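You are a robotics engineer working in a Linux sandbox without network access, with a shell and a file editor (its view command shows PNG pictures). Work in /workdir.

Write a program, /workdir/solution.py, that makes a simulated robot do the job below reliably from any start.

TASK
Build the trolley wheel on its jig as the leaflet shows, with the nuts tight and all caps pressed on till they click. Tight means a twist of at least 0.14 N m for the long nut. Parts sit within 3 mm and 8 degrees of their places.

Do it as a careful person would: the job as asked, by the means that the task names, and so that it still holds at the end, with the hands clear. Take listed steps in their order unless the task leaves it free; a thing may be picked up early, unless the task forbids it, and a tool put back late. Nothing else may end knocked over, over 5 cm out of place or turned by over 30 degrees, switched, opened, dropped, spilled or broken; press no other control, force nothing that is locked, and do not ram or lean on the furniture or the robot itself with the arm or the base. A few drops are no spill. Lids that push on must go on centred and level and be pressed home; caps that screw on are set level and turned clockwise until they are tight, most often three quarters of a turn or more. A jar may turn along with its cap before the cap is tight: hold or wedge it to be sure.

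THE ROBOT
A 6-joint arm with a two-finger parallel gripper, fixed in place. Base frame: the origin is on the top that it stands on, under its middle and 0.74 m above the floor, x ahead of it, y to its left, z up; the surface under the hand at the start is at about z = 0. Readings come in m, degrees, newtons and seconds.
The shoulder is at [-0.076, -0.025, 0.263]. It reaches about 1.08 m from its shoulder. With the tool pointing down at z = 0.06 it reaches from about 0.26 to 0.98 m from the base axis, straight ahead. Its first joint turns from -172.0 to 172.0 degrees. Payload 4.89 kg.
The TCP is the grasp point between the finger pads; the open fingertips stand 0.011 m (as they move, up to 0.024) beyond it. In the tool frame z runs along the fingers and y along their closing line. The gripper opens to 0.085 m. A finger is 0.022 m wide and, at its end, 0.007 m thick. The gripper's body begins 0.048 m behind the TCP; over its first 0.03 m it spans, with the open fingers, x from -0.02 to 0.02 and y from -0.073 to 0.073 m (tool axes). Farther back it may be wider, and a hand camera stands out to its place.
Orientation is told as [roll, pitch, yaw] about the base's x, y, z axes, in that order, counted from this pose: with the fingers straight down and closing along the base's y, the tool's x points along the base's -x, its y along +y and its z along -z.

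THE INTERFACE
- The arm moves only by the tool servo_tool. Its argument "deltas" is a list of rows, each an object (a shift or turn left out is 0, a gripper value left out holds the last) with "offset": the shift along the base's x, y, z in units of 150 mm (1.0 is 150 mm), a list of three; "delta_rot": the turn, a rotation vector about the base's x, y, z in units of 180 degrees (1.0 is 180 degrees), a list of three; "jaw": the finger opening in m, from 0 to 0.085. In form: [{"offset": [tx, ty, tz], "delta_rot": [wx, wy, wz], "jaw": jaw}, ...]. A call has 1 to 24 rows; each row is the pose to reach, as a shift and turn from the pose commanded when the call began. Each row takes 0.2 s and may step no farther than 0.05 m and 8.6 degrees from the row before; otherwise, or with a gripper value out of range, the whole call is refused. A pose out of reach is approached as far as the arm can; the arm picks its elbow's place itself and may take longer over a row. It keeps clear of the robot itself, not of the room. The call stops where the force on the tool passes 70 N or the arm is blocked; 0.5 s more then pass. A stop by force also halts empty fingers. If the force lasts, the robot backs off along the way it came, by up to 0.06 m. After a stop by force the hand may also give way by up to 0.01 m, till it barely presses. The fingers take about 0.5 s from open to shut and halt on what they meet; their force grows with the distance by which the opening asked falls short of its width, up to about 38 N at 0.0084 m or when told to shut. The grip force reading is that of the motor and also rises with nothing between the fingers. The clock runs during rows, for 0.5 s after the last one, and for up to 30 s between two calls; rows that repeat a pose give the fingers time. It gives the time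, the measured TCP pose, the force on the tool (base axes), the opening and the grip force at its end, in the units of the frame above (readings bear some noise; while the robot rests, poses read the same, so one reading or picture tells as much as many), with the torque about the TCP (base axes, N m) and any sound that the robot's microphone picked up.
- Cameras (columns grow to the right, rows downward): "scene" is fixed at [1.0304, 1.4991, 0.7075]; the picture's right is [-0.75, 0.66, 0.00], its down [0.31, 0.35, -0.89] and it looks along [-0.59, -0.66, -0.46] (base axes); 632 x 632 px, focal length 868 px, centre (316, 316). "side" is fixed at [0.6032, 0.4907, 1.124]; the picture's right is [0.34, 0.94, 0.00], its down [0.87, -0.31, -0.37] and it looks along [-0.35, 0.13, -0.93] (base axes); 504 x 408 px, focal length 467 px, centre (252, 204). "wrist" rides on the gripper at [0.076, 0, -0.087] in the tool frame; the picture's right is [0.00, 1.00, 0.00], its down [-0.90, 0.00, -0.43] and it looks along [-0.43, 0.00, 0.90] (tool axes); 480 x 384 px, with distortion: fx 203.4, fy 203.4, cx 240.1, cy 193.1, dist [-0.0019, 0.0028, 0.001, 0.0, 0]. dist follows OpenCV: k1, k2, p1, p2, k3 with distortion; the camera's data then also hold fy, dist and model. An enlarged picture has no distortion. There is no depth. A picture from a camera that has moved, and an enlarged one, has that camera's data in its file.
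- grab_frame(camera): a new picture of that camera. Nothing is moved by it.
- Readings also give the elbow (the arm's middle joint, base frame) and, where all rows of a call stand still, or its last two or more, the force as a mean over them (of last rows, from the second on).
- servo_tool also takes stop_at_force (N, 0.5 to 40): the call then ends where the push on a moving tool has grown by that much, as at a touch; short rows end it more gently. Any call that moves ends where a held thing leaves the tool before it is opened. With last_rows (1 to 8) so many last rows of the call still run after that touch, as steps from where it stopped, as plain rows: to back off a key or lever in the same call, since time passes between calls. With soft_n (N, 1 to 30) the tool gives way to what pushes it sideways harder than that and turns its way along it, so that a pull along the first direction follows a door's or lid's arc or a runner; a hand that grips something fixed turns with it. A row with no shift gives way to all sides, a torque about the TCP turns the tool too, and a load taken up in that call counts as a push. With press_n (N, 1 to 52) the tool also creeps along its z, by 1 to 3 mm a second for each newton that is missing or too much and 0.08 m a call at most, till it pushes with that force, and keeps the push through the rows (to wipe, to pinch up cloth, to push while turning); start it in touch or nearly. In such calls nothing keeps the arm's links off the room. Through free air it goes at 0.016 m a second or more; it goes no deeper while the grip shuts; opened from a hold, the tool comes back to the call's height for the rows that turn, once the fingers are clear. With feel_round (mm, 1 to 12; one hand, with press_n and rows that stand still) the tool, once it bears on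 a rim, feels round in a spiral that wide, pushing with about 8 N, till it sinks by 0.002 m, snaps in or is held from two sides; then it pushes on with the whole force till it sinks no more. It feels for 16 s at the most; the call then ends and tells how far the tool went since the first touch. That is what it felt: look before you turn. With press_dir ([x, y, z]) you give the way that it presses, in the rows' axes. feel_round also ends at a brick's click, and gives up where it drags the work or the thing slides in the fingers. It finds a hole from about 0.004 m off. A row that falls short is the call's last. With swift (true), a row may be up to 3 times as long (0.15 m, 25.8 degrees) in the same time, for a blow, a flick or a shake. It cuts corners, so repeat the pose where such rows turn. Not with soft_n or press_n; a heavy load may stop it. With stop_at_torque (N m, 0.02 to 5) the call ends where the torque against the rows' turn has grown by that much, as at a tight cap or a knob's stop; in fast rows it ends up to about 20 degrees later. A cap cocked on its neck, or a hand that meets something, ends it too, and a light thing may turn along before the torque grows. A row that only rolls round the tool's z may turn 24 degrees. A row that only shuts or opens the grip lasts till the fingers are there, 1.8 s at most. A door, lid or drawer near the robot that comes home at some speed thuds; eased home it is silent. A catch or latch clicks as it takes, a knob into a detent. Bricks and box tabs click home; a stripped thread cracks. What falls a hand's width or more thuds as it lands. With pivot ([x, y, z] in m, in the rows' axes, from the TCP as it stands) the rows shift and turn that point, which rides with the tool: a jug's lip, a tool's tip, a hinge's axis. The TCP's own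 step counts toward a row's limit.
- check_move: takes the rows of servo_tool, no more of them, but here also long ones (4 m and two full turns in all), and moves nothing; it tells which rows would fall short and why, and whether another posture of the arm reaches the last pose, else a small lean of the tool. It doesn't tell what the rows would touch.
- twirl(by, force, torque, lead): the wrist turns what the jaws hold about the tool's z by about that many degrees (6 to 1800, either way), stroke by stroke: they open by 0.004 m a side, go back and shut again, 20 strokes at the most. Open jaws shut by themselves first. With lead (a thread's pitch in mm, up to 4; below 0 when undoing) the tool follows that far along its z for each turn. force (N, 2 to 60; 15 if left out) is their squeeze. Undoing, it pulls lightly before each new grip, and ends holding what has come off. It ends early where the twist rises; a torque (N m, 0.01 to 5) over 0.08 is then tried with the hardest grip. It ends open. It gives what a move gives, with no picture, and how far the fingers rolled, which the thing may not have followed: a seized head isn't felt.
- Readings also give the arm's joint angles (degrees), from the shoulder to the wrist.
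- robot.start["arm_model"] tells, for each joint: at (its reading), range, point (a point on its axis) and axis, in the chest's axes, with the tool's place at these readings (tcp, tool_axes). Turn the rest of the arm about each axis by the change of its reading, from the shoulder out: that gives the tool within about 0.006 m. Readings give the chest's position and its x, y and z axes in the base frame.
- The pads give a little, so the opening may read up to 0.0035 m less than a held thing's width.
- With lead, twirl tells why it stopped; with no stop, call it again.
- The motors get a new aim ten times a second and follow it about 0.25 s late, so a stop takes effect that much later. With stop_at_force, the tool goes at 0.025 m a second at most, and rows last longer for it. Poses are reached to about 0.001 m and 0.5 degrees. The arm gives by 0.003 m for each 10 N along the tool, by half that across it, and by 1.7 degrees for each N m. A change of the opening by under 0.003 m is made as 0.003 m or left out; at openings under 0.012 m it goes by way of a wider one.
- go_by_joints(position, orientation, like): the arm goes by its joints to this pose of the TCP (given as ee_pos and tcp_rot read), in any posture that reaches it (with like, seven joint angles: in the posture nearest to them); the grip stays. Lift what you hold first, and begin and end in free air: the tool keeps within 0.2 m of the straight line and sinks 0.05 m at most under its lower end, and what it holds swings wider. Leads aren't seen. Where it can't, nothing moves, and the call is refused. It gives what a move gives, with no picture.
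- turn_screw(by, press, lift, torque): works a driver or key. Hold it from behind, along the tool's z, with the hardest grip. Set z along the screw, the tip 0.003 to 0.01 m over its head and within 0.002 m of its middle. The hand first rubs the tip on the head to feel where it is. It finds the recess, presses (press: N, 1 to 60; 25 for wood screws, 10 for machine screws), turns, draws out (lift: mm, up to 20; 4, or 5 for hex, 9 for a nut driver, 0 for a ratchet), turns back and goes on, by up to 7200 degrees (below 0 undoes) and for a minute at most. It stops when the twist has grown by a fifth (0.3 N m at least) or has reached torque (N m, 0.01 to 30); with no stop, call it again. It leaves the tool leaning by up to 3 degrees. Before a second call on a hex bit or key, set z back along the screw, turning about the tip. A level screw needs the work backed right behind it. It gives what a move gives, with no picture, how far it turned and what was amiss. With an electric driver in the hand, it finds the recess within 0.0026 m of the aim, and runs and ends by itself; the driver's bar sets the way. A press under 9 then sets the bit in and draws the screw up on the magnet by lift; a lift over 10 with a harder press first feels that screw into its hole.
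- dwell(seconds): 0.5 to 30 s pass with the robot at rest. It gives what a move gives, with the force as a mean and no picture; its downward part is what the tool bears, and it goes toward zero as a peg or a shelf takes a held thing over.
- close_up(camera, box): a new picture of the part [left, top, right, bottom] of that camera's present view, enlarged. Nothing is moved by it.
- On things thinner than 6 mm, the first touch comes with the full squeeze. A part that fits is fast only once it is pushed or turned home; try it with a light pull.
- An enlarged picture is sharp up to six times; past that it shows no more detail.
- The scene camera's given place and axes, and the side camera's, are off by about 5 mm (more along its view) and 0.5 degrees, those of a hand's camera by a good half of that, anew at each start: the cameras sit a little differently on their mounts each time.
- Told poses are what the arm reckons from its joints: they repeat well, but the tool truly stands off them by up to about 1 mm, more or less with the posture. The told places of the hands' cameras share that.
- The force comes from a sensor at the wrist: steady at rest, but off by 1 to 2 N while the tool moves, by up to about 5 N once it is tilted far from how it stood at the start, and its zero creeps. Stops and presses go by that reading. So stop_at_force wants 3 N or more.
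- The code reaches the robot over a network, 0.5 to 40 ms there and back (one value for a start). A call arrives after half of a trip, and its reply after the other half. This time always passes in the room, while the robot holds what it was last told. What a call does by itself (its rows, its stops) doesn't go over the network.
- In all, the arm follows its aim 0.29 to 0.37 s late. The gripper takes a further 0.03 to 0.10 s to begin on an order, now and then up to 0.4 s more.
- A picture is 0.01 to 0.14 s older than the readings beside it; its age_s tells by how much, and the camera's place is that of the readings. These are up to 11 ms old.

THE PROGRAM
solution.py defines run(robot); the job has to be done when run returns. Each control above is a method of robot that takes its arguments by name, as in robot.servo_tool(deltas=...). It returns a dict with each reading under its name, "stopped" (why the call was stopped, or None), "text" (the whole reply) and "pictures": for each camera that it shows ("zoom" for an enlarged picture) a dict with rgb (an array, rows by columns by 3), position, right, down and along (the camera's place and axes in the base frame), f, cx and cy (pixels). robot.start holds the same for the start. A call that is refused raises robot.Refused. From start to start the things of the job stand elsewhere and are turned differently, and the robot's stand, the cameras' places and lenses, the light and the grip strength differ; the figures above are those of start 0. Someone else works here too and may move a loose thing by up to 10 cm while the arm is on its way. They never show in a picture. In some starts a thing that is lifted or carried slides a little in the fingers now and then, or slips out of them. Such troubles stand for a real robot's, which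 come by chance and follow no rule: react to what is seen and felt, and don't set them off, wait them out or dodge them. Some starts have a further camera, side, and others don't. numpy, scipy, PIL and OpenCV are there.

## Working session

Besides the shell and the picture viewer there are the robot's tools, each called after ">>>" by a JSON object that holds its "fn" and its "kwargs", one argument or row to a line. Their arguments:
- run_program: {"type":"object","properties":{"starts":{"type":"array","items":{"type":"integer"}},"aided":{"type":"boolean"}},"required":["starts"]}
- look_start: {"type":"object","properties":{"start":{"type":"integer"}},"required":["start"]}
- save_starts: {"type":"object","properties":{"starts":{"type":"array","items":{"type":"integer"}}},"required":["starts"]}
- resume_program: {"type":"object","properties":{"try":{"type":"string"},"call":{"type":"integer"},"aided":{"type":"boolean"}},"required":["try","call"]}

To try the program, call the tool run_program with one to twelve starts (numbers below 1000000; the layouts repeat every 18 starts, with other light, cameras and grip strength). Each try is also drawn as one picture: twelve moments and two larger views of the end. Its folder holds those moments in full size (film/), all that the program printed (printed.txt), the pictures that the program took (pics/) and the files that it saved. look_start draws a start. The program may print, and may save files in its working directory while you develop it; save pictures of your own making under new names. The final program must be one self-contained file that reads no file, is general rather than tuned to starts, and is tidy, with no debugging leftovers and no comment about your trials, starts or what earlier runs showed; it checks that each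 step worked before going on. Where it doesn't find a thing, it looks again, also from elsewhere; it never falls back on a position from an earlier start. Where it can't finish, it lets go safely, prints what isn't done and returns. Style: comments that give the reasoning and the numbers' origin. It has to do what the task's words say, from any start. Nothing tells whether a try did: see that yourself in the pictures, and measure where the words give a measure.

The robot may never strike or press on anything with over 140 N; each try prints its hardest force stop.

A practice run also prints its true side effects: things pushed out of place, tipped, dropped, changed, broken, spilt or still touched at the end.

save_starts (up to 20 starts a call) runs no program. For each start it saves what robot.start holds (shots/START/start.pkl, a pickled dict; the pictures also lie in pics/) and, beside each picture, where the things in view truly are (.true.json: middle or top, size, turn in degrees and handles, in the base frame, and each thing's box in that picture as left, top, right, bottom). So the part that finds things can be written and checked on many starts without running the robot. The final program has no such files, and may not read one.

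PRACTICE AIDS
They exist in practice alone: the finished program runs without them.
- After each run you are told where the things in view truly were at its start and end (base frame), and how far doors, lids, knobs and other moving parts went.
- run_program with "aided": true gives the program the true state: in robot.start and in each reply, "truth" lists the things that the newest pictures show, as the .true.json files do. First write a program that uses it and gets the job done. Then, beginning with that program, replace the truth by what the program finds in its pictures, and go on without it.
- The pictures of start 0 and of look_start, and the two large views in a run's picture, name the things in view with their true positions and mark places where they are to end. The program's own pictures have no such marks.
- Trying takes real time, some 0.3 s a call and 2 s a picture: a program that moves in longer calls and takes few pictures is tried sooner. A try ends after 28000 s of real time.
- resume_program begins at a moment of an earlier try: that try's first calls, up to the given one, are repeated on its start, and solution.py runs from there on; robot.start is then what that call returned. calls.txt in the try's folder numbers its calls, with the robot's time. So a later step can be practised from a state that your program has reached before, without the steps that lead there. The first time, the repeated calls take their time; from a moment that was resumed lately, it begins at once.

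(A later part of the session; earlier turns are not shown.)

View /workdir/tmp/a.png

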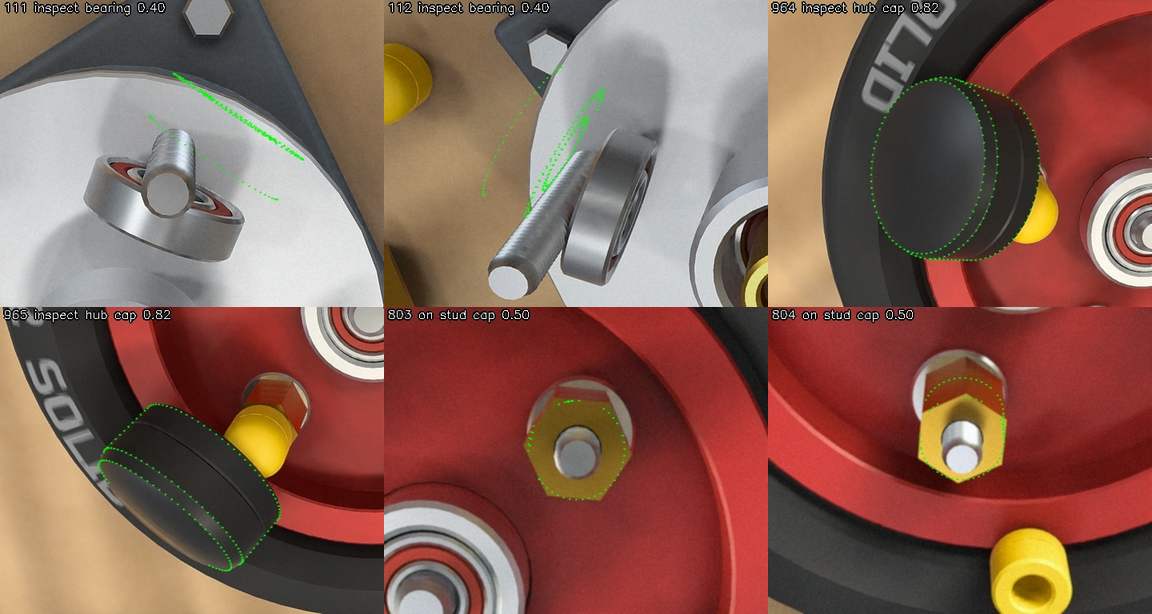

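```bash
cd /workdir && wc -l src/*.py && cat dev/mk.sh && ls dev && cat src/10_head.py src/20_shapes.py
```

```text
    91 src/10_head.py
   194 src/20_shapes.py
   183 src/30_view.py
   182 src/40_arm.py
   110 src/45_jig.py
   460 src/50_bench.py
   356 src/60_hands.py
   309 src/70_job.py
  1885 total
#!/bin/bash
cd /workdir; cat src/*.py dev/hooks.py dev/$1.py > solution.py; python3 -m py_compile solution.py
base0.py
cal0.py
col0.py
drops.py
ed.py
exp1.py
exp10.py
exp11.py
exp12.py
exp13.py
exp14.py
exp15.py
exp16.py
exp17.py
exp18.py
exp19.py
exp2.py
exp20.py
exp3.py
exp4.py
exp5.py
exp6.py
exp7.py
exp8.py
exp9.py
ftest.py
full.py
goon.py
hooks.py
hooks2.py
jig0.py
lib.py
meas0.py
meas1.py
meas2.py
meas3.py
mk.sh
mont.py
orth0.py
orth1.py
orth2.py
rect0.py
res.sh
resid.py
slips.py
st.sh
stress.py
stress_tail.py
t.py
v.py
wash.py
wtest.py
x_common.py
"""Build the trolley wheel on its jig."""
import heapq
from collections import namedtuple
from contextlib import suppress
from functools import cached_property, lru_cache
from itertools import product

import cv2
import numpy as np
from scipy.ndimage import binary_erosion
from scipy.optimize import least_squares
from scipy.spatial import cKDTree
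from scipy.spatial.transform import Rotation

MM = 1e-3
DEG = np.pi / 180
X, Y, Z = np.eye(3)


# ---------------------------------------------------------------- poses (4 x 4 matrices)

def shift(x=0.0, y=0.0, z=0.0):
    pose = np.eye(4)
    pose[:3, 3] = x, y, z
    return pose


def turn(rotvec):
    pose = np.eye(4)
    pose[:3, :3] = Rotation.from_rotvec(rotvec).as_matrix()
    return pose


def spin(degrees):
    return turn(Z * degrees * DEG)


def apply(pose, points):
    return np.asarray(points) @ pose[:3, :3].T + pose[:3, 3]


def inverse(pose):
    return np.linalg.inv(pose)


def rotvec_of(pose):
    return Rotation.from_matrix(pose[:3, :3]).as_rotvec()


def nudged(pose, step):
    """The pose shifted by step[:3] and turned about its own origin by step[3:], in base axes."""
    return shift(*(pose[:3, 3] + step[:3])) @ turn(step[3:]) @ shift(*-pose[:3, 3]) @ pose


def step_between(start, end):
    return np.r_[end[:3, 3] - start[:3, 3], rotvec_of(end @ inverse(start))]


def wrap(angle, period=360.0):
    return (angle + period / 2) % period - period / 2


def bearing_of(vector):
    return np.arctan2(vector[1], vector[0]) / DEG


def yaw_of(pose):
    return bearing_of(pose[:3, 1]) - 90


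def tilt_of(pose):
    return np.arccos(np.clip(pose[2, 2], -1, 1)) / DEG


def apart(a, b):
    """Level distance between two poses."""
    return np.linalg.norm(a[:2, 3] - b[:2, 3])


def raised(pose, height):
    return shift(z=height) @ pose


TOOL_DOWN = np.diag([-1.0, 1.0, -1.0, 1.0])


def tool_pose(point, yaw, lean=0.0):
    """The fingers point down and, with a lean above 0, ahead: away from the camera's side."""
    return shift(*point) @ spin(yaw) @ turn(-Y * lean * DEG) @ TOOL_DOWN


# ---------------------------------------------------------------- the parts' shapes

class Shape:
    """A thing as the edges that a camera sees of it and as solids that hide edges or are in the way.

    Sizes are given in mm. The origin is the middle of the foot and z is the thing's axis.
    """
    CELL = 0.1  # mm, the grid on which a solid's section is drawn

    def __init__(self, name, radius, height, symmetry=0):
        self.name, self.radius, self.height = name, radius * MM, height * MM
        self.symmetry = symmetry  # degrees after which it looks the same; 0 if it is round
        self.middle = np.array([0, 0, self.height / 2])
        self.size = np.hypot(self.radius, self.height / 2)
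        self.small = self.size < 0.03
        self.points, self.tangents = np.zeros((0, 3)), np.zeros((0, 3))
        self.folds = np.zeros((0, 2, 3))  # a soft edge's two face normals; zero for a sharp one
        self.flanks, self.solids = np.zeros((0, 6)), []

    def _edge(self, points, tangents, folds=0.0):
        self.points = np.vstack([self.points, points * MM])
        self.tangents = np.vstack([self.tangents, tangents])
        self.folds = np.vstack([self.folds, np.broadcast_to(folds, (len(points), 2, 3))])

    def _section(self, polygon):
        cell = max(self.CELL, np.ptp(polygon) / 1500)
        low = polygon.min(0) - 2 * cell
        corners = np.round((polygon - low) / cell).astype(np.int32)
        grid = cv2.fillPoly(np.zeros(corners.max(0)[::-1] + 3, np.uint8), [corners], 1)
        grid = cv2.erode(grid, np.ones((3, 3), np.uint8)) > 0

        def contains(a, b):
            col = np.clip((a / MM - low[0]) / cell + 0.5, 0, grid.shape[1] - 1).astype(int)
            row = np.clip((b / MM - low[1]) / cell + 0.5, 0, grid.shape[0] - 1).astype(int)
            return grid[row, col]
        return contains

    def rings(self, circles, at=((0, 0),), faces=((0, 0), (0, 0))):
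        """Circular edges, each as (radius, height)."""
        for x, y in at:
            for radius, z in circles:
                out = np.pad(circle_of(1, int(np.clip(16 * radius ** 0.5, 24, 96))), ((0, 0), (0, 1)))
                folds = np.stack([outward * out + up * Z for outward, up in faces], 1)
                self._edge([x, y, z] + radius * out, np.cross(Z, out), folds)
        return self

    def lathe(self, profile, at=((0, 0),)):
        """A turned solid from its (radius, height) profile."""
        contains = self._section(np.array(profile, float))
        for x, y in at:
            self.solids.append(lambda p, x=x * MM, y=y * MM:
                               contains(np.hypot(p[..., 0] - x, p[..., 1] - y), p[..., 2]))
        return self

    def outline(self, profile, at=((0, 0),)):
        """A smooth stretch of a profile, which shows as an edge only where it turns out of sight."""
        profile = np.array(profile, float)
        runs = np.diff(profile, axis=0)
        lengths = np.linalg.norm(runs, axis=1)
        normals = runs[:, ::-1] * [1, -1] / lengths[:, None]
        for start, run, length, normal in zip(profile, runs, lengths, normals):
            count = int(np.clip(length, 1, 10))
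            for radius, z in start + run * (np.arange(count)[:, None] + 0.5) / count:
                self.flanks = np.vstack([self.flanks, *([*np.array([x, y, radius, z]) * MM, *normal] for x, y in at)])
        for corner, before, after in zip(profile[1:], normals, normals[1:]):
            self.rings([corner], at, (before, after))
        return self

    def line(self, a, b, count):
        a, b = np.array(a, float), np.array(b, float)
        along = np.linspace(0.12, 0.88, count)[:, None]
        self._edge(a + along * (b - a), np.tile((b - a) / np.linalg.norm(b - a), (count, 1)))

    def prism(self, polygon, bottom, top, levels=(), uprights=0, count=8):
        """An extruded solid, with edges round it at these levels."""
        polygon = np.array(polygon, float)
        contains = self._section(polygon)
        self.solids.append(lambda p: contains(p[..., 0], p[..., 1])
                           & (p[..., 2] > (bottom + 0.1) * MM) & (p[..., 2] < (top - 0.1) * MM))
        for a, b in zip(polygon, np.roll(polygon, 1, 0)):
            for z in levels:
                self.line([*a, z], [*b, z], count)
            if uprights:
                self.line([*a, bottom], [*a, top], uprights)
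        return self

    def contains(self, points):
        inside = np.linalg.norm(points - self.middle, axis=-1) < self.size
        near = points[inside]
        inside[inside] = np.any([solid(near) for solid in self.solids], axis=0)
        return inside

    @cached_property
    def skin(self):
        """Points all over the surface, at least 1 mm apart."""
        step = max(MM, self.size / 45)
        across = np.arange(-self.radius, self.radius + step, step)
        up = np.arange(self.height - 0.3 * MM, 0, -step)
        grid = np.stack(np.meshgrid(across, across, up), -1)
        solid = self.contains(grid)
        return grid[solid & ~binary_erosion(solid)]

    def edges(self, eye):
        """Edge points and their directions for an eye at this place in the thing's own frame."""
        facing = np.einsum("pfk,pk->pf", self.folds, eye - self.points)
        seen = facing.prod(1) <= 0
        points, tangents = [self.points[seen]], [self.tangents[seen]]
        # A flank's silhouette is where its normal is square to the line of sight.
        x, y, radius, z, out, up = self.flanks.T
        with np.errstate(divide="ignore", invalid="ignore"):
            cosine = (out * radius - up * (eye[2] - z)) / (out * np.hypot(eye[0] - x, eye[1] - y))
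        seen = np.abs(cosine) < 1
        for side in (1, -1):
            angle = np.arctan2(eye[1] - y, eye[0] - x) + side * np.arccos(np.clip(cosine, -1, 1))
            point = np.c_[x + radius * np.cos(angle), y + radius * np.sin(angle), z][seen]
            tangent = np.cross(np.c_[out * np.cos(angle), out * np.sin(angle), up][seen], point - eye)
            points.append(point)
            tangents.append(tangent / np.linalg.norm(tangent, axis=1, keepdims=True))
        return np.vstack(points), np.vstack(tangents)


def circle_of(radius, count):
    angles = np.linspace(0, 2 * np.pi, count, endpoint=False)
    return radius * np.c_[np.cos(angles), np.sin(angles)]


def rectangle(x, y):
    return [(-x, -y), (x, -y), (x, y), (-x, y)]


def tube(inner, outer, height, chamfer):
    return [(inner + chamfer, 0), (outer - chamfer, 0), (outer, chamfer), (outer, height - chamfer),
            (outer - chamfer, height), (inner + chamfer, height), (inner, height - chamfer), (inner, chamfer)]


# All sizes come from circles and lines fitted to calibrated close-ups of the things.
STUDS = circle_of(44, 4)

JIG = Shape("jig", 85, 93, 90)
for _quarter in range(4):  # the yellow blocks; the slots between them lie along x and y
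    _block = [(30, -16.3, 0), (45.7, -30.2, 0), (55, 0, 0), (45.7, 30.2, 0), (30, 16.3, 0)]
    JIG.prism(apply(spin(45 + 90 * _quarter), _block)[:, :2], 44, 54.5, [54.5])
JIG.prism(circle_of(83.5, 4), 0, 13).lathe([(0, 0), (30, 0), (30, 36), (56, 36), (56, 44), (0, 44)])
JIG.lathe([(0, 44), (6, 44), (6, 90.5), (4.4, 93), (0, 93)]).rings([(4.4, 93)])

RACK = Shape("washer rack", 115, 24, 180).prism(rectangle(67.5, 93), 0, 8, [8], count=20)
RACK.lathe([(0, 8), (7, 8), (7, 17), (4, 17), (4, 24), (0, 24)], [(-45.5, y) for y in (-73, -25, 23, 71)])

STAND = Shape("robot's plate", 280, 125).prism([(-120, -220), (160, -220), (160, 140), (-120, 140)], 80, 125)

# The room that the leaflet may take up: its foot is along x and it leans back by 31 degrees.
LEAFLET = Shape("leaflet", 500, 300)
LEAFLET.solids.append(lambda p: (np.abs(p[..., 0]) < 0.36) & (p[..., 1] > 0.6 * p[..., 2]) & (p[..., 1] < 0.25))

HUB = Shape("hub", 56, 61, 90)
HUB.lathe([(6.2, 6), (20, 6), (20, 11), (56, 11), (56, 17), (55.4, 17.6), (20, 17.6), (20, 38.8), (18.8, 40),
           (15.4, 40), (14.2, 38.8), (14.2, 6.5), (6.2, 6.5)]).rings([(55.4, 17.6), (18.8, 40), (15.4, 40)])
HUB.lathe([(0, 17), (4, 17), (4, 59.5), (3, 61), (0, 61)], STUDS).outline([(4, 30), (4, 59)], STUDS)
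HUB.rings([(3, 61)], STUDS)

BEARING = Shape("bearing", 14, 8).lathe(tube(6.1, 14, 8, 0.6))
BEARING.rings([(radius, z) for face in (0, 8) for radius, z in
               ((13.4, face), (12.3, face), (11.6, abs(face - 0.9)), (8.4, abs(face - 0.9)), (7.7, face), (6.8, face))])

SPACER = Shape("spacer", 9.5, 18).lathe(tube(6.3, 9.5, 18, 0.7)).outline([(9.5, 1), (9.5, 17)])
SPACER.rings([(8.8, 18), (7, 18), (9.5, 17.3), (9.5, 0.7), (8.8, 0), (7, 0)])

WASHER = Shape("washer", 11, 3).lathe(tube(4.5, 11, 3, 0.7)).rings([(10.3, 3), (5.2, 3), (10.3, 0), (5.2, 0)])

DISH = Shape("upper rim half", 75, 18, 90)
DISH.lathe([(20.4, 0), (64, 0), (65.7, 2), (65.7, 15), (74, 15), (75, 16), (75, 18), (62.5, 18), (62.5, 3), (20.4, 3)])
DISH.rings([(20.4, 3), (62.5, 18), (74.7, 18)]).rings([(4.75, 3)], STUDS)

DOME = Shape("lower rim half", 75, 18, 90)
DOME.lathe([(20.4, 18), (64.4, 18), (67, 15.2), (67, 3), (75, 3), (75, 0), (63, 0), (63, 15), (20.4, 15)])
DOME.rings([(20.4, 18), (64.4, 18), (74.7, 3)]).rings([(4.75, 18)], STUDS)

_TYRE = [(78.9, 44), (76.3, 40), (69.5, 40), (67.7, 38), (67.5, 12), (69.5, 10), (76.3, 10), (78.9, 6), (88.5, 0),
         (102, 5.5), (107.2, 13.5), (110, 25), (107.2, 36.5), (102, 44.5), (88.5, 50), (78.9, 44)]
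TYRE = Shape("tyre", 110, 50).lathe(_TYRE).outline(_TYRE).rings([(76.3, 40), (78.9, 44), (67.7, 38)])

NUT = Shape("long nut", 9.8, 24, 60).prism(circle_of(17 / 3 ** 0.5, 6), 0, 24, [0, 24], 12)
NUT.rings([(4.3, 24), (4.3, 0)])

_CAP = [(8.5, 0.3)] + [(8.5 * np.cos(t), 11.7 + 5.5 * np.sin(t)) for t in np.linspace(0, np.pi / 2, 9)]
STUD_CAP = Shape("stud cap", 8.5, 17.2).lathe([(0, 0), (8.5, 0), *_CAP]).outline(_CAP)
STUD_CAP.rings([(4.3, 0), (8.5, 0.3), (8.5, 8.7)])

_DOME = [(22.4 * t, 24 - 3.8 * t ** 2) for t in np.linspace(1, 0, 6)]
HUB_CAP = Shape("hub cap", 23.7, 24).lathe([(0, 0), (23.7, 0), (23.7, 17), *_DOME]).outline([(23.7, 1), (23.7, 17)])
HUB_CAP.rings([(20.2, 0), (21.2, 0), (23.7, 0.3), (23.7, 17), (22.4, 20.2)])
CAPS = (STUD_CAP, HUB_CAP)
```

```bash
cd /workdir && cat src/30_view.py
```

```text
# ---------------------------------------------------------------- fitting shapes to pictures

def fingertip_reach(opening):
    """How far the fingertips stand beyond the TCP: they swing on 57 mm links from 11 mm when
    open to 24 mm when shut."""
    return np.sqrt(0.05715 ** 2 - (opening / 2 - 0.0057) ** 2) - 0.0328


def in_fingers(points, opening):
    """Which points (tool frame) lie in the pads, their thicker backs or the linkage behind."""
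    x, out = np.abs(points[..., 0]), np.abs(points[..., 1]) - opening / 2
    back = fingertip_reach(opening) - points[..., 2]
    finger = (x < 0.012) & (out > -0.0005) & (back > -0.001) & (out < np.where(back > 0.005, 0.016, 0.009))
    return finger | ((x < 0.02) & (back > 0.037) & (out > (0.037 - back) / 2) & (out < 0.04))


class View:
    """One picture, with the hand's state when it was taken."""

    def __init__(self, picture, tool, opening, mount):
        self.rgb, self.tool, self.opening = picture["rgb"], tool, opening
        self.f, self.centre = picture["f"], np.array([picture["cx"], picture["cy"]]) - 0.5
        axes = np.c_[picture["right"], picture["down"], picture["along"]]
        self.told = shift(*picture["position"]) @ turn(Rotation.from_matrix(axes).as_rotvec())
        self.remount(mount)
        self._slopes = {}

    def remount(self, mount):
        self.pose = self.told @ nudged(np.eye(4), mount)
        self.eye = self.pose[:3, 3]

    def project(self, points):
        local = (points - self.eye) @ self.pose[:3, :3]
        return self.centre + self.f * local[..., :2] / np.maximum(local[..., 2:], 1e-6)

    def on_level(self, pixels, z):
        pixels = np.asarray(pixels, float)
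        rays = np.concatenate([(pixels - self.centre) / self.f, np.ones_like(pixels[..., :1])], -1)
        rays = rays @ self.pose[:3, :3].T
        return self.eye + rays * (z - self.eye[2]) / rays[..., 2:]

    def pixel_size(self, point):
        return np.linalg.norm(point - self.eye) / self.f

    def shows(self, points, margin=4):
        pixels = self.project(points)
        return np.all((pixels > margin) & (pixels < np.array(self.rgb.shape[1::-1]) - margin), axis=-1)

    def sample(self, image, points):
        """An image of this picture's size, read at a grid of points; zero outside."""
        return cv2.remap(image, self.project(points).astype(np.float32), None, cv2.INTER_LINEAR)

    def slope(self, pixels, normals, blur):
        """The colour's change across an edge at these pixels, in units of the picture's grain."""
        if blur not in self._slopes:
            image = cv2.GaussianBlur(np.sqrt(self.rgb + np.float32(20)), (0, 0), blur)
            slopes = cv2.Sobel(image, -1, 1, 0), cv2.Sobel(image, -1, 0, 1)
            grain = np.median(np.linalg.norm(slopes[0][::3, ::3], axis=-1)) + 0.1 / blur
            self._slopes[blur] = [slope / grain for slope in slopes]
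        dx, dy = (cv2.remap(slope, pixels.astype(np.float32), None, cv2.INTER_LINEAR) for slope in self._slopes[blur])
        normals = normals.astype(np.float32)
        across = dx * normals[..., :1] + dy * normals[..., 1:]
        along = dx * normals[..., 1:] - dy * normals[..., :1]
        # An edge that runs another way doesn't count.
        return np.maximum(np.sqrt((across ** 2).sum(-1)) - np.sqrt((along ** 2).sum(-1)), 0)

    def visible_edges(self, shape, pose, others=()):
        """The shape's unhidden edge points (own frame), with their pixels and normals there."""
        points, tangents = shape.edges(apply(inverse(pose), self.eye))
        world = apply(pose, points)
        sight = self.eye - world
        sight /= np.linalg.norm(sight, axis=1, keepdims=True)
        rays = world[:, None] + sight[:, None] * np.geomspace(0.0006, 0.09, 36)[:, None]
        hidden = in_fingers(apply(inverse(self.tool), rays), self.opening)
        for other, place in ((shape, pose), *others):
            hidden |= other.contains(apply(inverse(place), rays))
        keep = self.shows(world) & ~hidden.any(1)
        pixels = self.project(world[keep])
        run = self.project(apply(pose, points + tangents * 1e-5)[keep]) - pixels
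        run /= np.linalg.norm(run, axis=1, keepdims=True) + 1e-12
        return points[keep], pixels, run[:, ::-1] * [-1, 1]

    def nearest_edges(self, pixels, normals, reach):
        """How far along each normal the picture's edge lies, and how sure that edge is (0 to 1)."""
        steps = np.arange(-reach - 0.5, reach + 0.6, 0.5)
        slope = self.slope(pixels[:, None] + steps[:, None] * normals[:, None], normals[:, None], 1.0)
        peak = (slope[:, 1:-1] >= slope[:, :-2]) & (slope[:, 1:-1] > slope[:, 2:])
        sure = peak * np.clip((slope[:, 1:-1] - 1.5) / (slope[:, 1:-1] + 2), 0, 1)
        best = np.argmax(sure * np.exp(-0.5 * (steps[1:-1] / reach) ** 2), axis=1)
        rows = np.arange(len(best))
        before, at, after = (slope[rows, best + k] for k in range(3))
        vertex = np.clip(0.5 * (before - after) / np.minimum(before - 2 * at + after, -1e-6), -0.5, 0.5)
        return steps[best + 1] + 0.5 * vertex, sure[rows, best]


def search(view, shape, guesses, span, ways=(X, Y), others=(), count=3):
    """The poses whose edges lie best on the picture's, each guess being slid along two ways."""
    pixel = view.pixel_size(guesses[0][:3, 3])
    stride = max(1.5 * pixel, span / 14)
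    blur = float(np.clip(np.round(stride / pixel) / 2 + 0.5, 1, 4))
    line = np.arange(-np.ceil(span / stride), np.ceil(span / stride) + 1) * stride
    slides = np.stack(np.meshgrid(line, line), -1).reshape(-1, 2) @ np.array(ways)
    found = []
    for guess in guesses:
        points, _, normals = view.visible_edges(shape, guess, others)
        if len(points) < 20:
            continue
        every = len(points) // 200 + 1
        slope = view.slope(view.project(apply(guess, points[::every]) + slides[:, None]), normals[::every], blur)
        score = (slope / (slope + 4)).mean(1).reshape(len(line), -1)
        tops = np.flatnonzero(score >= cv2.dilate(score, np.ones((3, 3), np.uint8)))
        found += [(score.flat[k], shift(*slides[k]) @ guess) for k in tops]
    best = [pose for _, pose in sorted(found, key=lambda item: -item[0])[:count]]
    if stride > 2 * pixel:  # edges that run close together are easily taken for each other
        best = [fine for pose in best for fine in search(view, shape, [pose], 2.5 * stride, ways, others, 1)]
    return best


def refine(view, shape, pose, freedom, others=(), reaches=(5, 4, 3, 2, 2, 1.5)):
    """Pull the shape's edges onto the picture's edges, from so many pixels away.

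    Each row of freedom is a way that the pose may change (shift, turn; base axes), as long as
    it plausibly does. Gives the pose and the share of edges that match.
    """
    freedom, strayed = np.array(freedom, float), np.zeros(len(freedom))
    for reach in reaches:
        points, pixels, normals = view.visible_edges(shape, pose, others)
        if len(points) < 20:
            return pose, 0.0
        gap, sure = view.nearest_edges(pixels, normals, reach)
        moves = [view.project(apply(nudged(pose, way * 1e-3), points)) - pixels for way in freedom]
        slope = np.stack([(move * normals).sum(1) * 1e3 for move in moves], 1)
        # An edge is good to half a pixel; neighbours share their errors, so ten count as one.
        weight = 0.1 * sure / (1 + (gap / (0.35 * reach)) ** 2) / 0.5 ** 2
        step = np.linalg.solve(slope.T @ (slope * weight[:, None]) + np.eye(len(freedom)),
                               slope.T @ (gap * weight) - strayed)
        pose, strayed = nudged(pose, step @ freedom), strayed + step
    return pose, float(np.mean(np.minimum(2 * sure, 1) * (np.abs(gap) < 1.2)))


def ways(shifts=(), turns=()):
    return [np.r_[way, 0, 0, 0] for way in shifts] + [np.r_[0, 0, 0, way] for way in turns]


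LEVEL_WAYS = ways([X * 0.01, Y * 0.01], [Z * 0.2])
ALL_WAYS = ways(np.eye(3) * 0.01, np.eye(3) * 0.2)


def best_fit(view, shape, guesses, span, freedom, others=(), slides=(X, Y)):
    fits = [refine(view, shape, start, freedom, others) for start in search(view, shape, guesses, span, slides, others)]
    return max(fits, key=lambda fit: fit[1], default=(guesses[0], 0.0))


def askew_fit(view, shape, middle, span, others, most):
    """The best fit among all attitudes that are tilted by up to so many degrees."""
    guesses = []
    for tilt in range(0, most + 1, 15):
        # Tilted, its middle is at least this high, and so nearer along the line of sight.
        height = max(middle[2], shape.radius * np.sin(tilt * DEG) + shape.height / 2 * abs(np.cos(tilt * DEG)))
        guesses += [shift(*view.on_level(view.project(middle), height)) @ spin(way) @ turn(X * tilt * DEG)
                    @ spin(roll) @ shift(*-shape.middle) for roll in ((0, 30) if shape is NUT else (0,))
                    for way in np.linspace(0, 360, int(24 * np.sin(tilt * DEG)) + 1, endpoint=False)]
    fits = [(guesses[0], 0.0)]
    for start in search(view, shape, guesses, span, others=others, count=8):
        rough, _ = refine(view, shape, start, ALL_WAYS, others, (14, 11, 8, 6, 4))
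        rolls = [rough @ spin(roll) for roll in range(0, shape.symmetry or 1, 5)]
        fits.append(best_fit(view, shape, rolls, 0.002, ALL_WAYS, others))
    return max(fits, key=lambda fit: fit[1])


def triangulate(views, shape, pose, others=()):
    """A pose from the first view, put right in depth by the second. Gives it and its match there."""
    sight = apply(pose, shape.middle) - views[0].eye
    sight /= np.linalg.norm(sight)
    aside = np.cross(sight, views[1].eye - views[0].eye)
    second, match = best_fit(views[1], shape, [pose], 0.01, ALL_WAYS, others, (sight, 0.25 * aside / np.linalg.norm(aside)))
    rays = [apply(fit, shape.middle) - view.eye for fit, view in zip((pose, second), views)]
    first, other = np.linalg.lstsq(np.c_[rays[0], -rays[1]], views[1].eye - views[0].eye, rcond=None)[0]
    middle = (views[0].eye + first * rays[0] + views[1].eye + other * rays[1]) / 2
    pose = nudged(pose, step_between(pose, second) / 2)
    return shift(*middle - apply(pose, shape.middle)) @ pose, match
```

```bash
cd /workdir && cat src/40_arm.py src/45_jig.py
```

```text
# ---------------------------------------------------------------- the arm

class Trouble(Exception):
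    """A step didn't work."""


# The full force comes 8.4 mm under a thing's width. Asking for no less keeps the fingers from
# snapping shut, and shoving the work aside, if they slip.
FULL_BITE = 0.0095


class Arm:
    """Straight moves, the grip and the hand camera, in terms of poses."""
    OPEN = 0.085
    STIFFNESS = 2500  # N/m along the fingers, as measured by pressing on the hub

    def __init__(self, robot):
        self.robot = robot
        self.axis = np.array(robot.start["arm_model"]["point"][0][:2]) + robot.start["chest position"][:2]
        self.mount = np.zeros(6)  # how the camera truly sits, against its told place
        self.held = None  # the part in the fingers, with its pose in the tool frame
        self.heard = ""
        self._read(robot.start)
        self.aim = self.pose  # the pose that the robot was last told to hold
        self.lens = self.frame("wrist")
        self.camera = inverse(self.pose) @ self.lens.told

    def _read(self, reply):
        attitude = turn(Rotation.from_euler("xyz", reply["tcp_rot"], degrees=True).as_rotvec())
        self.pose = shift(*reply["ee_pos"]) @ attitude @ TOOL_DOWN
        self.opening = reply["grip_width"]
        self.force = np.array(reply.get("mean force", reply["wrist_force"]), float)
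        self.twist = reply["moment"][2]
        self.heard += str(reply.get("heard", ""))
        return reply

    def call(self, control, **arguments):
        try:
            return self._read(getattr(self.robot, control)(**arguments))
        except self.robot.Refused as refusal:
            raise Trouble(f"the robot refused {control}: {refusal}") from refusal

    @property
    def tips(self):
        """The point midway between the fingertips."""
        return apply(self.pose, [0, 0, fingertip_reach(self.opening)])

    def arm_bearing(self, point):
        """The first joint's angle with the tool upright over this point: by the arm's model the
        wrist stands 0.1335 m to the side of the arm's plane."""
        arm = point[:2] - self.axis
        return bearing_of(arm) - np.arcsin(min(1, 0.1335 / np.linalg.norm(arm))) / DEG

    def wrist_roll(self, pose):
        """The tool's yaw against the arm's plane; the last joint allows 170 degrees each way."""
        return wrap(yaw_of(pose) - self.arm_bearing(pose[:3, 3]))

    def between(self, start, end, shares):
        """Poses on the straight way from start to end, rolling the way round that the wrist can."""
        roll = self.wrist_roll(end) - self.wrist_roll(start)
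        roll += wrap(self.arm_bearing(end[:3, 3]) - self.arm_bearing(start[:3, 3]))
        rest = np.r_[end[:3, 3] - start[:3, 3], rotvec_of(spin(-roll) @ end @ inverse(start))]
        return [nudged(nudged(start, rest * share), np.r_[0, 0, 0, Z * roll * DEG * share]) for share in shares]

    def path(self, corners, stride):
        """Rows from the aim through the corners; a row may step 0.05 m and 8.6 degrees at most."""
        poses = []
        for start, end in zip([self.aim, *corners], corners):
            first, second = self.between(start, end, [0, 0.01])
            step = np.abs(step_between(first, second)) * 100
            count = int(max(np.linalg.norm(step[:3]) / stride, np.linalg.norm(step[3:]) / (7.5 * DEG))) + 1
            poses += self.between(start, end, np.arange(1, count + 1) / count)
        return poses

    def rows(self, poses, jaw=None):
        grip = {} if jaw is None else {"jaw": float(np.clip(jaw, 0, self.OPEN))}
        rows, last = [], np.zeros(3)
        for pose in poses:
            offset, rotvec = np.split(step_between(self.aim, pose), 2)
            if np.linalg.norm(rotvec - last) > np.pi:  # past half a turn, go on the same way round
                rotvec *= 1 - 2 * np.pi / np.linalg.norm(rotvec)
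            rows.append({"offset": (offset / 0.15).tolist(), "delta_rot": (rotvec / np.pi).tolist(), **grip})
            last = rotvec
        return rows

    def reaches(self, corners):
        """Whether the arm could follow the straight ways through these poses."""
        poses = [pose for start, end in zip([self.aim, *corners], corners)
                 for pose in self.between(start, end, [0.34, 0.67, 1])]
        try:
            return "would fall short" not in self.robot.check_move(deltas=self.rows(poses))
        except self.robot.Refused:
            return False

    def error(self, target):
        return np.linalg.norm(target[:3, 3] - self.pose[:3, 3])

    def move(self, corners, jaw=None, stride=0.04, **options):
        """Run through the poses. Gives why the robot stopped early, or None."""
        poses = self.path(corners, stride)
        while poses:
            piece, poses = poses[:24], poses[24:]
            stopped = self.call("servo_tool", deltas=self.rows(piece, jaw), **options)["stopped"]
            if not stopped and self.error(piece[-1]) < 0.008:
                self.aim = piece[-1]
                continue
            self.aim = self.pose
            if "left the tool" not in (stopped or ""):
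                return stopped or "out of reach"
            if self.held:
                raise Trouble(f"the {self.held.shape.name} slipped out of the fingers")
            # Empty fingers that come off something they pressed on are taken for a loss, too.
            reached = int(np.argmin([self.error(pose) for pose in piece]))
            poses = self.path(piece[reached:] + poses, stride)
        return None

    def go(self, corners, jaw=None, stride=0.04, exact=False):
        """A move through free air that has to arrive; an exact one is trimmed to 0.35 mm."""
        target = corners[-1]
        for _ in range(5):
            stopped = self.move(corners, jaw, stride)
            if stopped and (stopped != "out of reach" or self.error(target) > 0.015):
                raise Trouble(f"the arm didn't get to {np.round(target[:3, 3], 3)}: {stopped}")
            # Part of what is left over is lasting sag, so the aim is drawn toward the reading.
            self.aim = nudged(self.aim, 0.6 * step_between(self.aim, self.pose))
            if self.error(target) < (0.00035 if exact else 0.002):
                return
            # The joints stick for steps under about 1 mm: step aside and come back instead.
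            aside = shift(*apply(spin(self.arm_bearing(target[:3, 3])), [-0.002, 0.002, 0.002])) @ target
            corners = [aside, aside, target]

    def feel(self, target, stride=0.005):
        """Move until a light touch (the moving sensor is off by 2 N). Gives how far short that came."""
        return self.error(target) if self.move([target], stride=stride, stop_at_force=4) else 0.0

    def feel_round(self):
        """Bearing on a rim, feel round for the way in, and sink as far as a light push goes."""
        self.call("servo_tool", deltas=self.rows([self.aim] * 2), press_n=8, press_dir=[0, 0, -1], feel_round=3)
        self.aim = self.pose

    def push(self, lowest, most):
        """Press straight down, 15 N more at a step, until the fingertips are down to the lowest
        level, something snaps or the force is at its most. Gives the level that they got to."""
        zero, start, self.heard = self.force, self.aim, ""
        for _ in range(20):
            *aside, force = self.force - zero
            if self.tips[2] < lowest or force > most - 8 or "snap" in self.heard:
                break
            # The loaded arm strains sideways, too; it is given way there, 0.15 mm per N and 1.5 mm in all.
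            given = (self.aim - start)[:2, 3]
            give = np.clip(given + np.multiply(aside, 0.15 * MM), -1.5 * MM, 1.5 * MM) - given
            deeper = shift(*give, -min(15, most - force) / self.STIFFNESS) @ self.aim
            stopped = self.call("servo_tool", deltas=self.rows([deeper] * 3))["stopped"]
            self.aim = self.pose if stopped else deeper
            if stopped and (self.held or "left the tool" not in stopped):
                break
        return self.tips[2]

    def grip(self, opening):
        self.call("servo_tool", deltas=self.rows([self.aim], opening))
        return self.opening

    def squeeze(self, width, bite=FULL_BITE):
        return self.grip(width - bite)

    def frame(self, camera):
        picture = self.robot.grab_frame(camera=camera)["pictures"][camera]
        return View(picture, self.pose, self.opening, self.mount * (camera == "wrist"))

    def look(self, point, radius):
        """A close-up from the hand that holds a ball of this radius about the point."""
        lens, (height, width) = self.lens, self.lens.rgb.shape[:2]
        local = apply(inverse(self.pose @ self.camera @ nudged(np.eye(4), self.mount)), point)
        depth = max(local[2], 0.01)
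        # Past six times, an enlarged picture shows no more detail.
        half = np.clip(lens.f * radius * np.linalg.norm(local) / depth ** 2, height / 12, height / 2)
        half = np.array([half * width / height, half])
        middle = np.clip(lens.centre + lens.f * local[:2] / depth, half, [width, height] - half)
        reply = self.robot.close_up(camera="wrist", box=np.r_[middle - half, middle + half].tolist())
        return View(reply["pictures"]["zoom"], self.pose, self.opening, self.mount)


# ---------------------------------------------------------------- the jig, and the camera's true seat

def tints(rgb):
    """Brightness, and green against red and blue against green, all as logarithms."""
    red, green, blue = np.moveaxis(np.log(rgb.astype(np.float32) + 12), -1, 0)
    return np.stack([(red + green + blue) / 3, green - red, blue - green], -1)


def ramp(value, zero, one):
    return np.clip((value - zero) / (one - zero), 0, 1).astype(np.float32)


def level_grid(frame, xs, ys, z):
    return apply(frame, np.stack([*np.meshgrid(xs, ys), np.full((len(ys), len(xs)), z)], -1))


def peaks(score, least, apart_by):
    """The flat indices of a map's summits, the highest first."""
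    tops = np.flatnonzero((score >= cv2.dilate(score, np.ones((apart_by, apart_by), np.uint8))) & (score > least))
    return tops[np.argsort(-score.flat[tops])]


def spot_jig(view):
    """Where a picture shows the jig's ring of yellow blocks, if it does."""
    cell = 3 * MM
    line = np.arange(-0.9, 0.9, cell)
    grid = level_grid(np.eye(4), line, line, 0.05)
    _, green, blue = np.moveaxis(tints(view.rgb), -1, 0)
    yellow = view.sample(ramp(blue, -0.55, -0.85) * (green > -0.5), grid)
    radius = np.hypot(*np.mgrid[-30:31, -30:31]) * cell / MM
    ring, rest = (radius > 32) & (radius < 54), (radius < 20) | ((radius > 70) & (radius < 90))
    score = cv2.filter2D(yellow, -1, ring / ring.sum() - rest / rest.sum())
    score[np.abs(np.hypot(grid[..., 0], grid[..., 1]) - 0.55) > 0.3] = 0  # where the arm can work
    # The blocks fill 0.6 of the ring; signs and small parts reach half of that.
    return [shift(*grid.reshape(-1, 3)[k, :2]) for k in peaks(score, 0.35, 31)[:2]]


def find_jig(arm):
    """Spot the jig from any camera, then confirm it from straight above."""
    high = 0.38  # clears the leaflet, the tallest thing on the bench

    def views():
        yield from (arm.frame(camera) for camera in ("scene", "side") if camera in arm.robot.start["pictures"])
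        for roll in (0, 90, 160, -90):
            place = [*arm.aim[:2, 3], high]
            arm.go([tool_pose(place, arm.arm_bearing(np.array(place)) + roll)])
            yield arm.look(apply(arm.pose, [0, 0, high]), 1)

    arm.go([shift(z=max(high - arm.pose[2, 3], 0)) @ arm.aim], jaw=arm.OPEN)
    for view in views():
        for rough in spot_jig(view):
            place = rough[:3, 3]
            yaw = arm.arm_bearing(place) - 45
            arm.go([tool_pose(place + Z * high, yaw)])
            for better in spot_jig(arm.look(place, 0.2))[:1]:
                arm.go([tool_pose(better[:3, 3] + Z * 0.26, yaw)])
                close = arm.look(better[:3, 3] + Z * 0.05, 0.09)
                pose, match = best_fit(close, JIG, [better @ spin(angle) for angle in range(0, 90, 5)], 0.02,
                                       ways(np.eye(3) * 0.01, [Z * 0.1]))
                if match > 0.5:
                    return shift(z=-pose[2, 3]) @ pose
                arm.go([tool_pose(better[:3, 3] + Z * high, yaw)])
    raise Trouble("the jig wasn't found")


def calibrate(arm, jig):
    """Look at the jig from eight poses and solve for the camera's seat together with the jig's place.

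    The told seat is some millimetres off, and the fits leave about one. Gives the jig's pose.
    """
    views, seen, foot = [], [], jig[:3, 3]
    for roll, height, ahead in ((-45, 0.24, 0.06), (-45, 0.15, 0), (-135, 0.15, 0.05), (-135, 0.24, 0),
                                (135, 0.24, 0), (135, 0.15, 0.05), (45, 0.15, 0), (45, 0.24, 0.06)):
        yaw = arm.arm_bearing(foot) + roll
        arm.go([tool_pose(foot + apply(spin(yaw), [ahead, 0, height]), yaw)])
        view = arm.look(foot + Z * 0.06, 0.068)
        pose, match = best_fit(view, JIG, [jig], 0.016, ways(np.eye(3) * 0.01, [Z * 0.03]))
        if match > 0.5:
            views.append(view)
            seen.append(pose)
    if len(views) < 6:
        raise Trouble("the jig didn't show well enough to calibrate the hand camera")

    def place(unknowns):
        for view in views:
            view.remount(unknowns[:6])
        return nudged(jig, np.r_[unknowns[6:8], 0, 0, 0, unknowns[8]])

    def misses(unknowns, marks):
        pose = place(unknowns)
        return np.concatenate([((view.project(apply(pose, points)) - pixels) * normals).sum(1)
                               * sure * view.pixel_size(foot) / MM
                               for view, (points, pixels, normals, sure) in zip(views, marks)])

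    unknowns = np.zeros(9)
    for _ in range(3):
        marks = []
        for view, pose in zip(views, seen):
            points, pixels, normals = view.visible_edges(JIG, pose)
            gap, sure = view.nearest_edges(pixels, normals, 2)
            marks.append((points, pixels + gap[:, None] * normals, normals, sure))
        unknowns = least_squares(misses, unknowns, args=(marks,), loss="soft_l1", f_scale=0.15, x_scale=1e-3).x
        solved = place(unknowns)
        seen = [refine(view, JIG, solved, ways([X * 0.01, Y * 0.01], [Z * 0.03]))[0] for view in views]
    if max(apart(pose, solved) for pose in seen) > 0.0015:
        raise Trouble("the views of the jig don't agree")
    arm.mount = unknowns[:6]
    return solved
```

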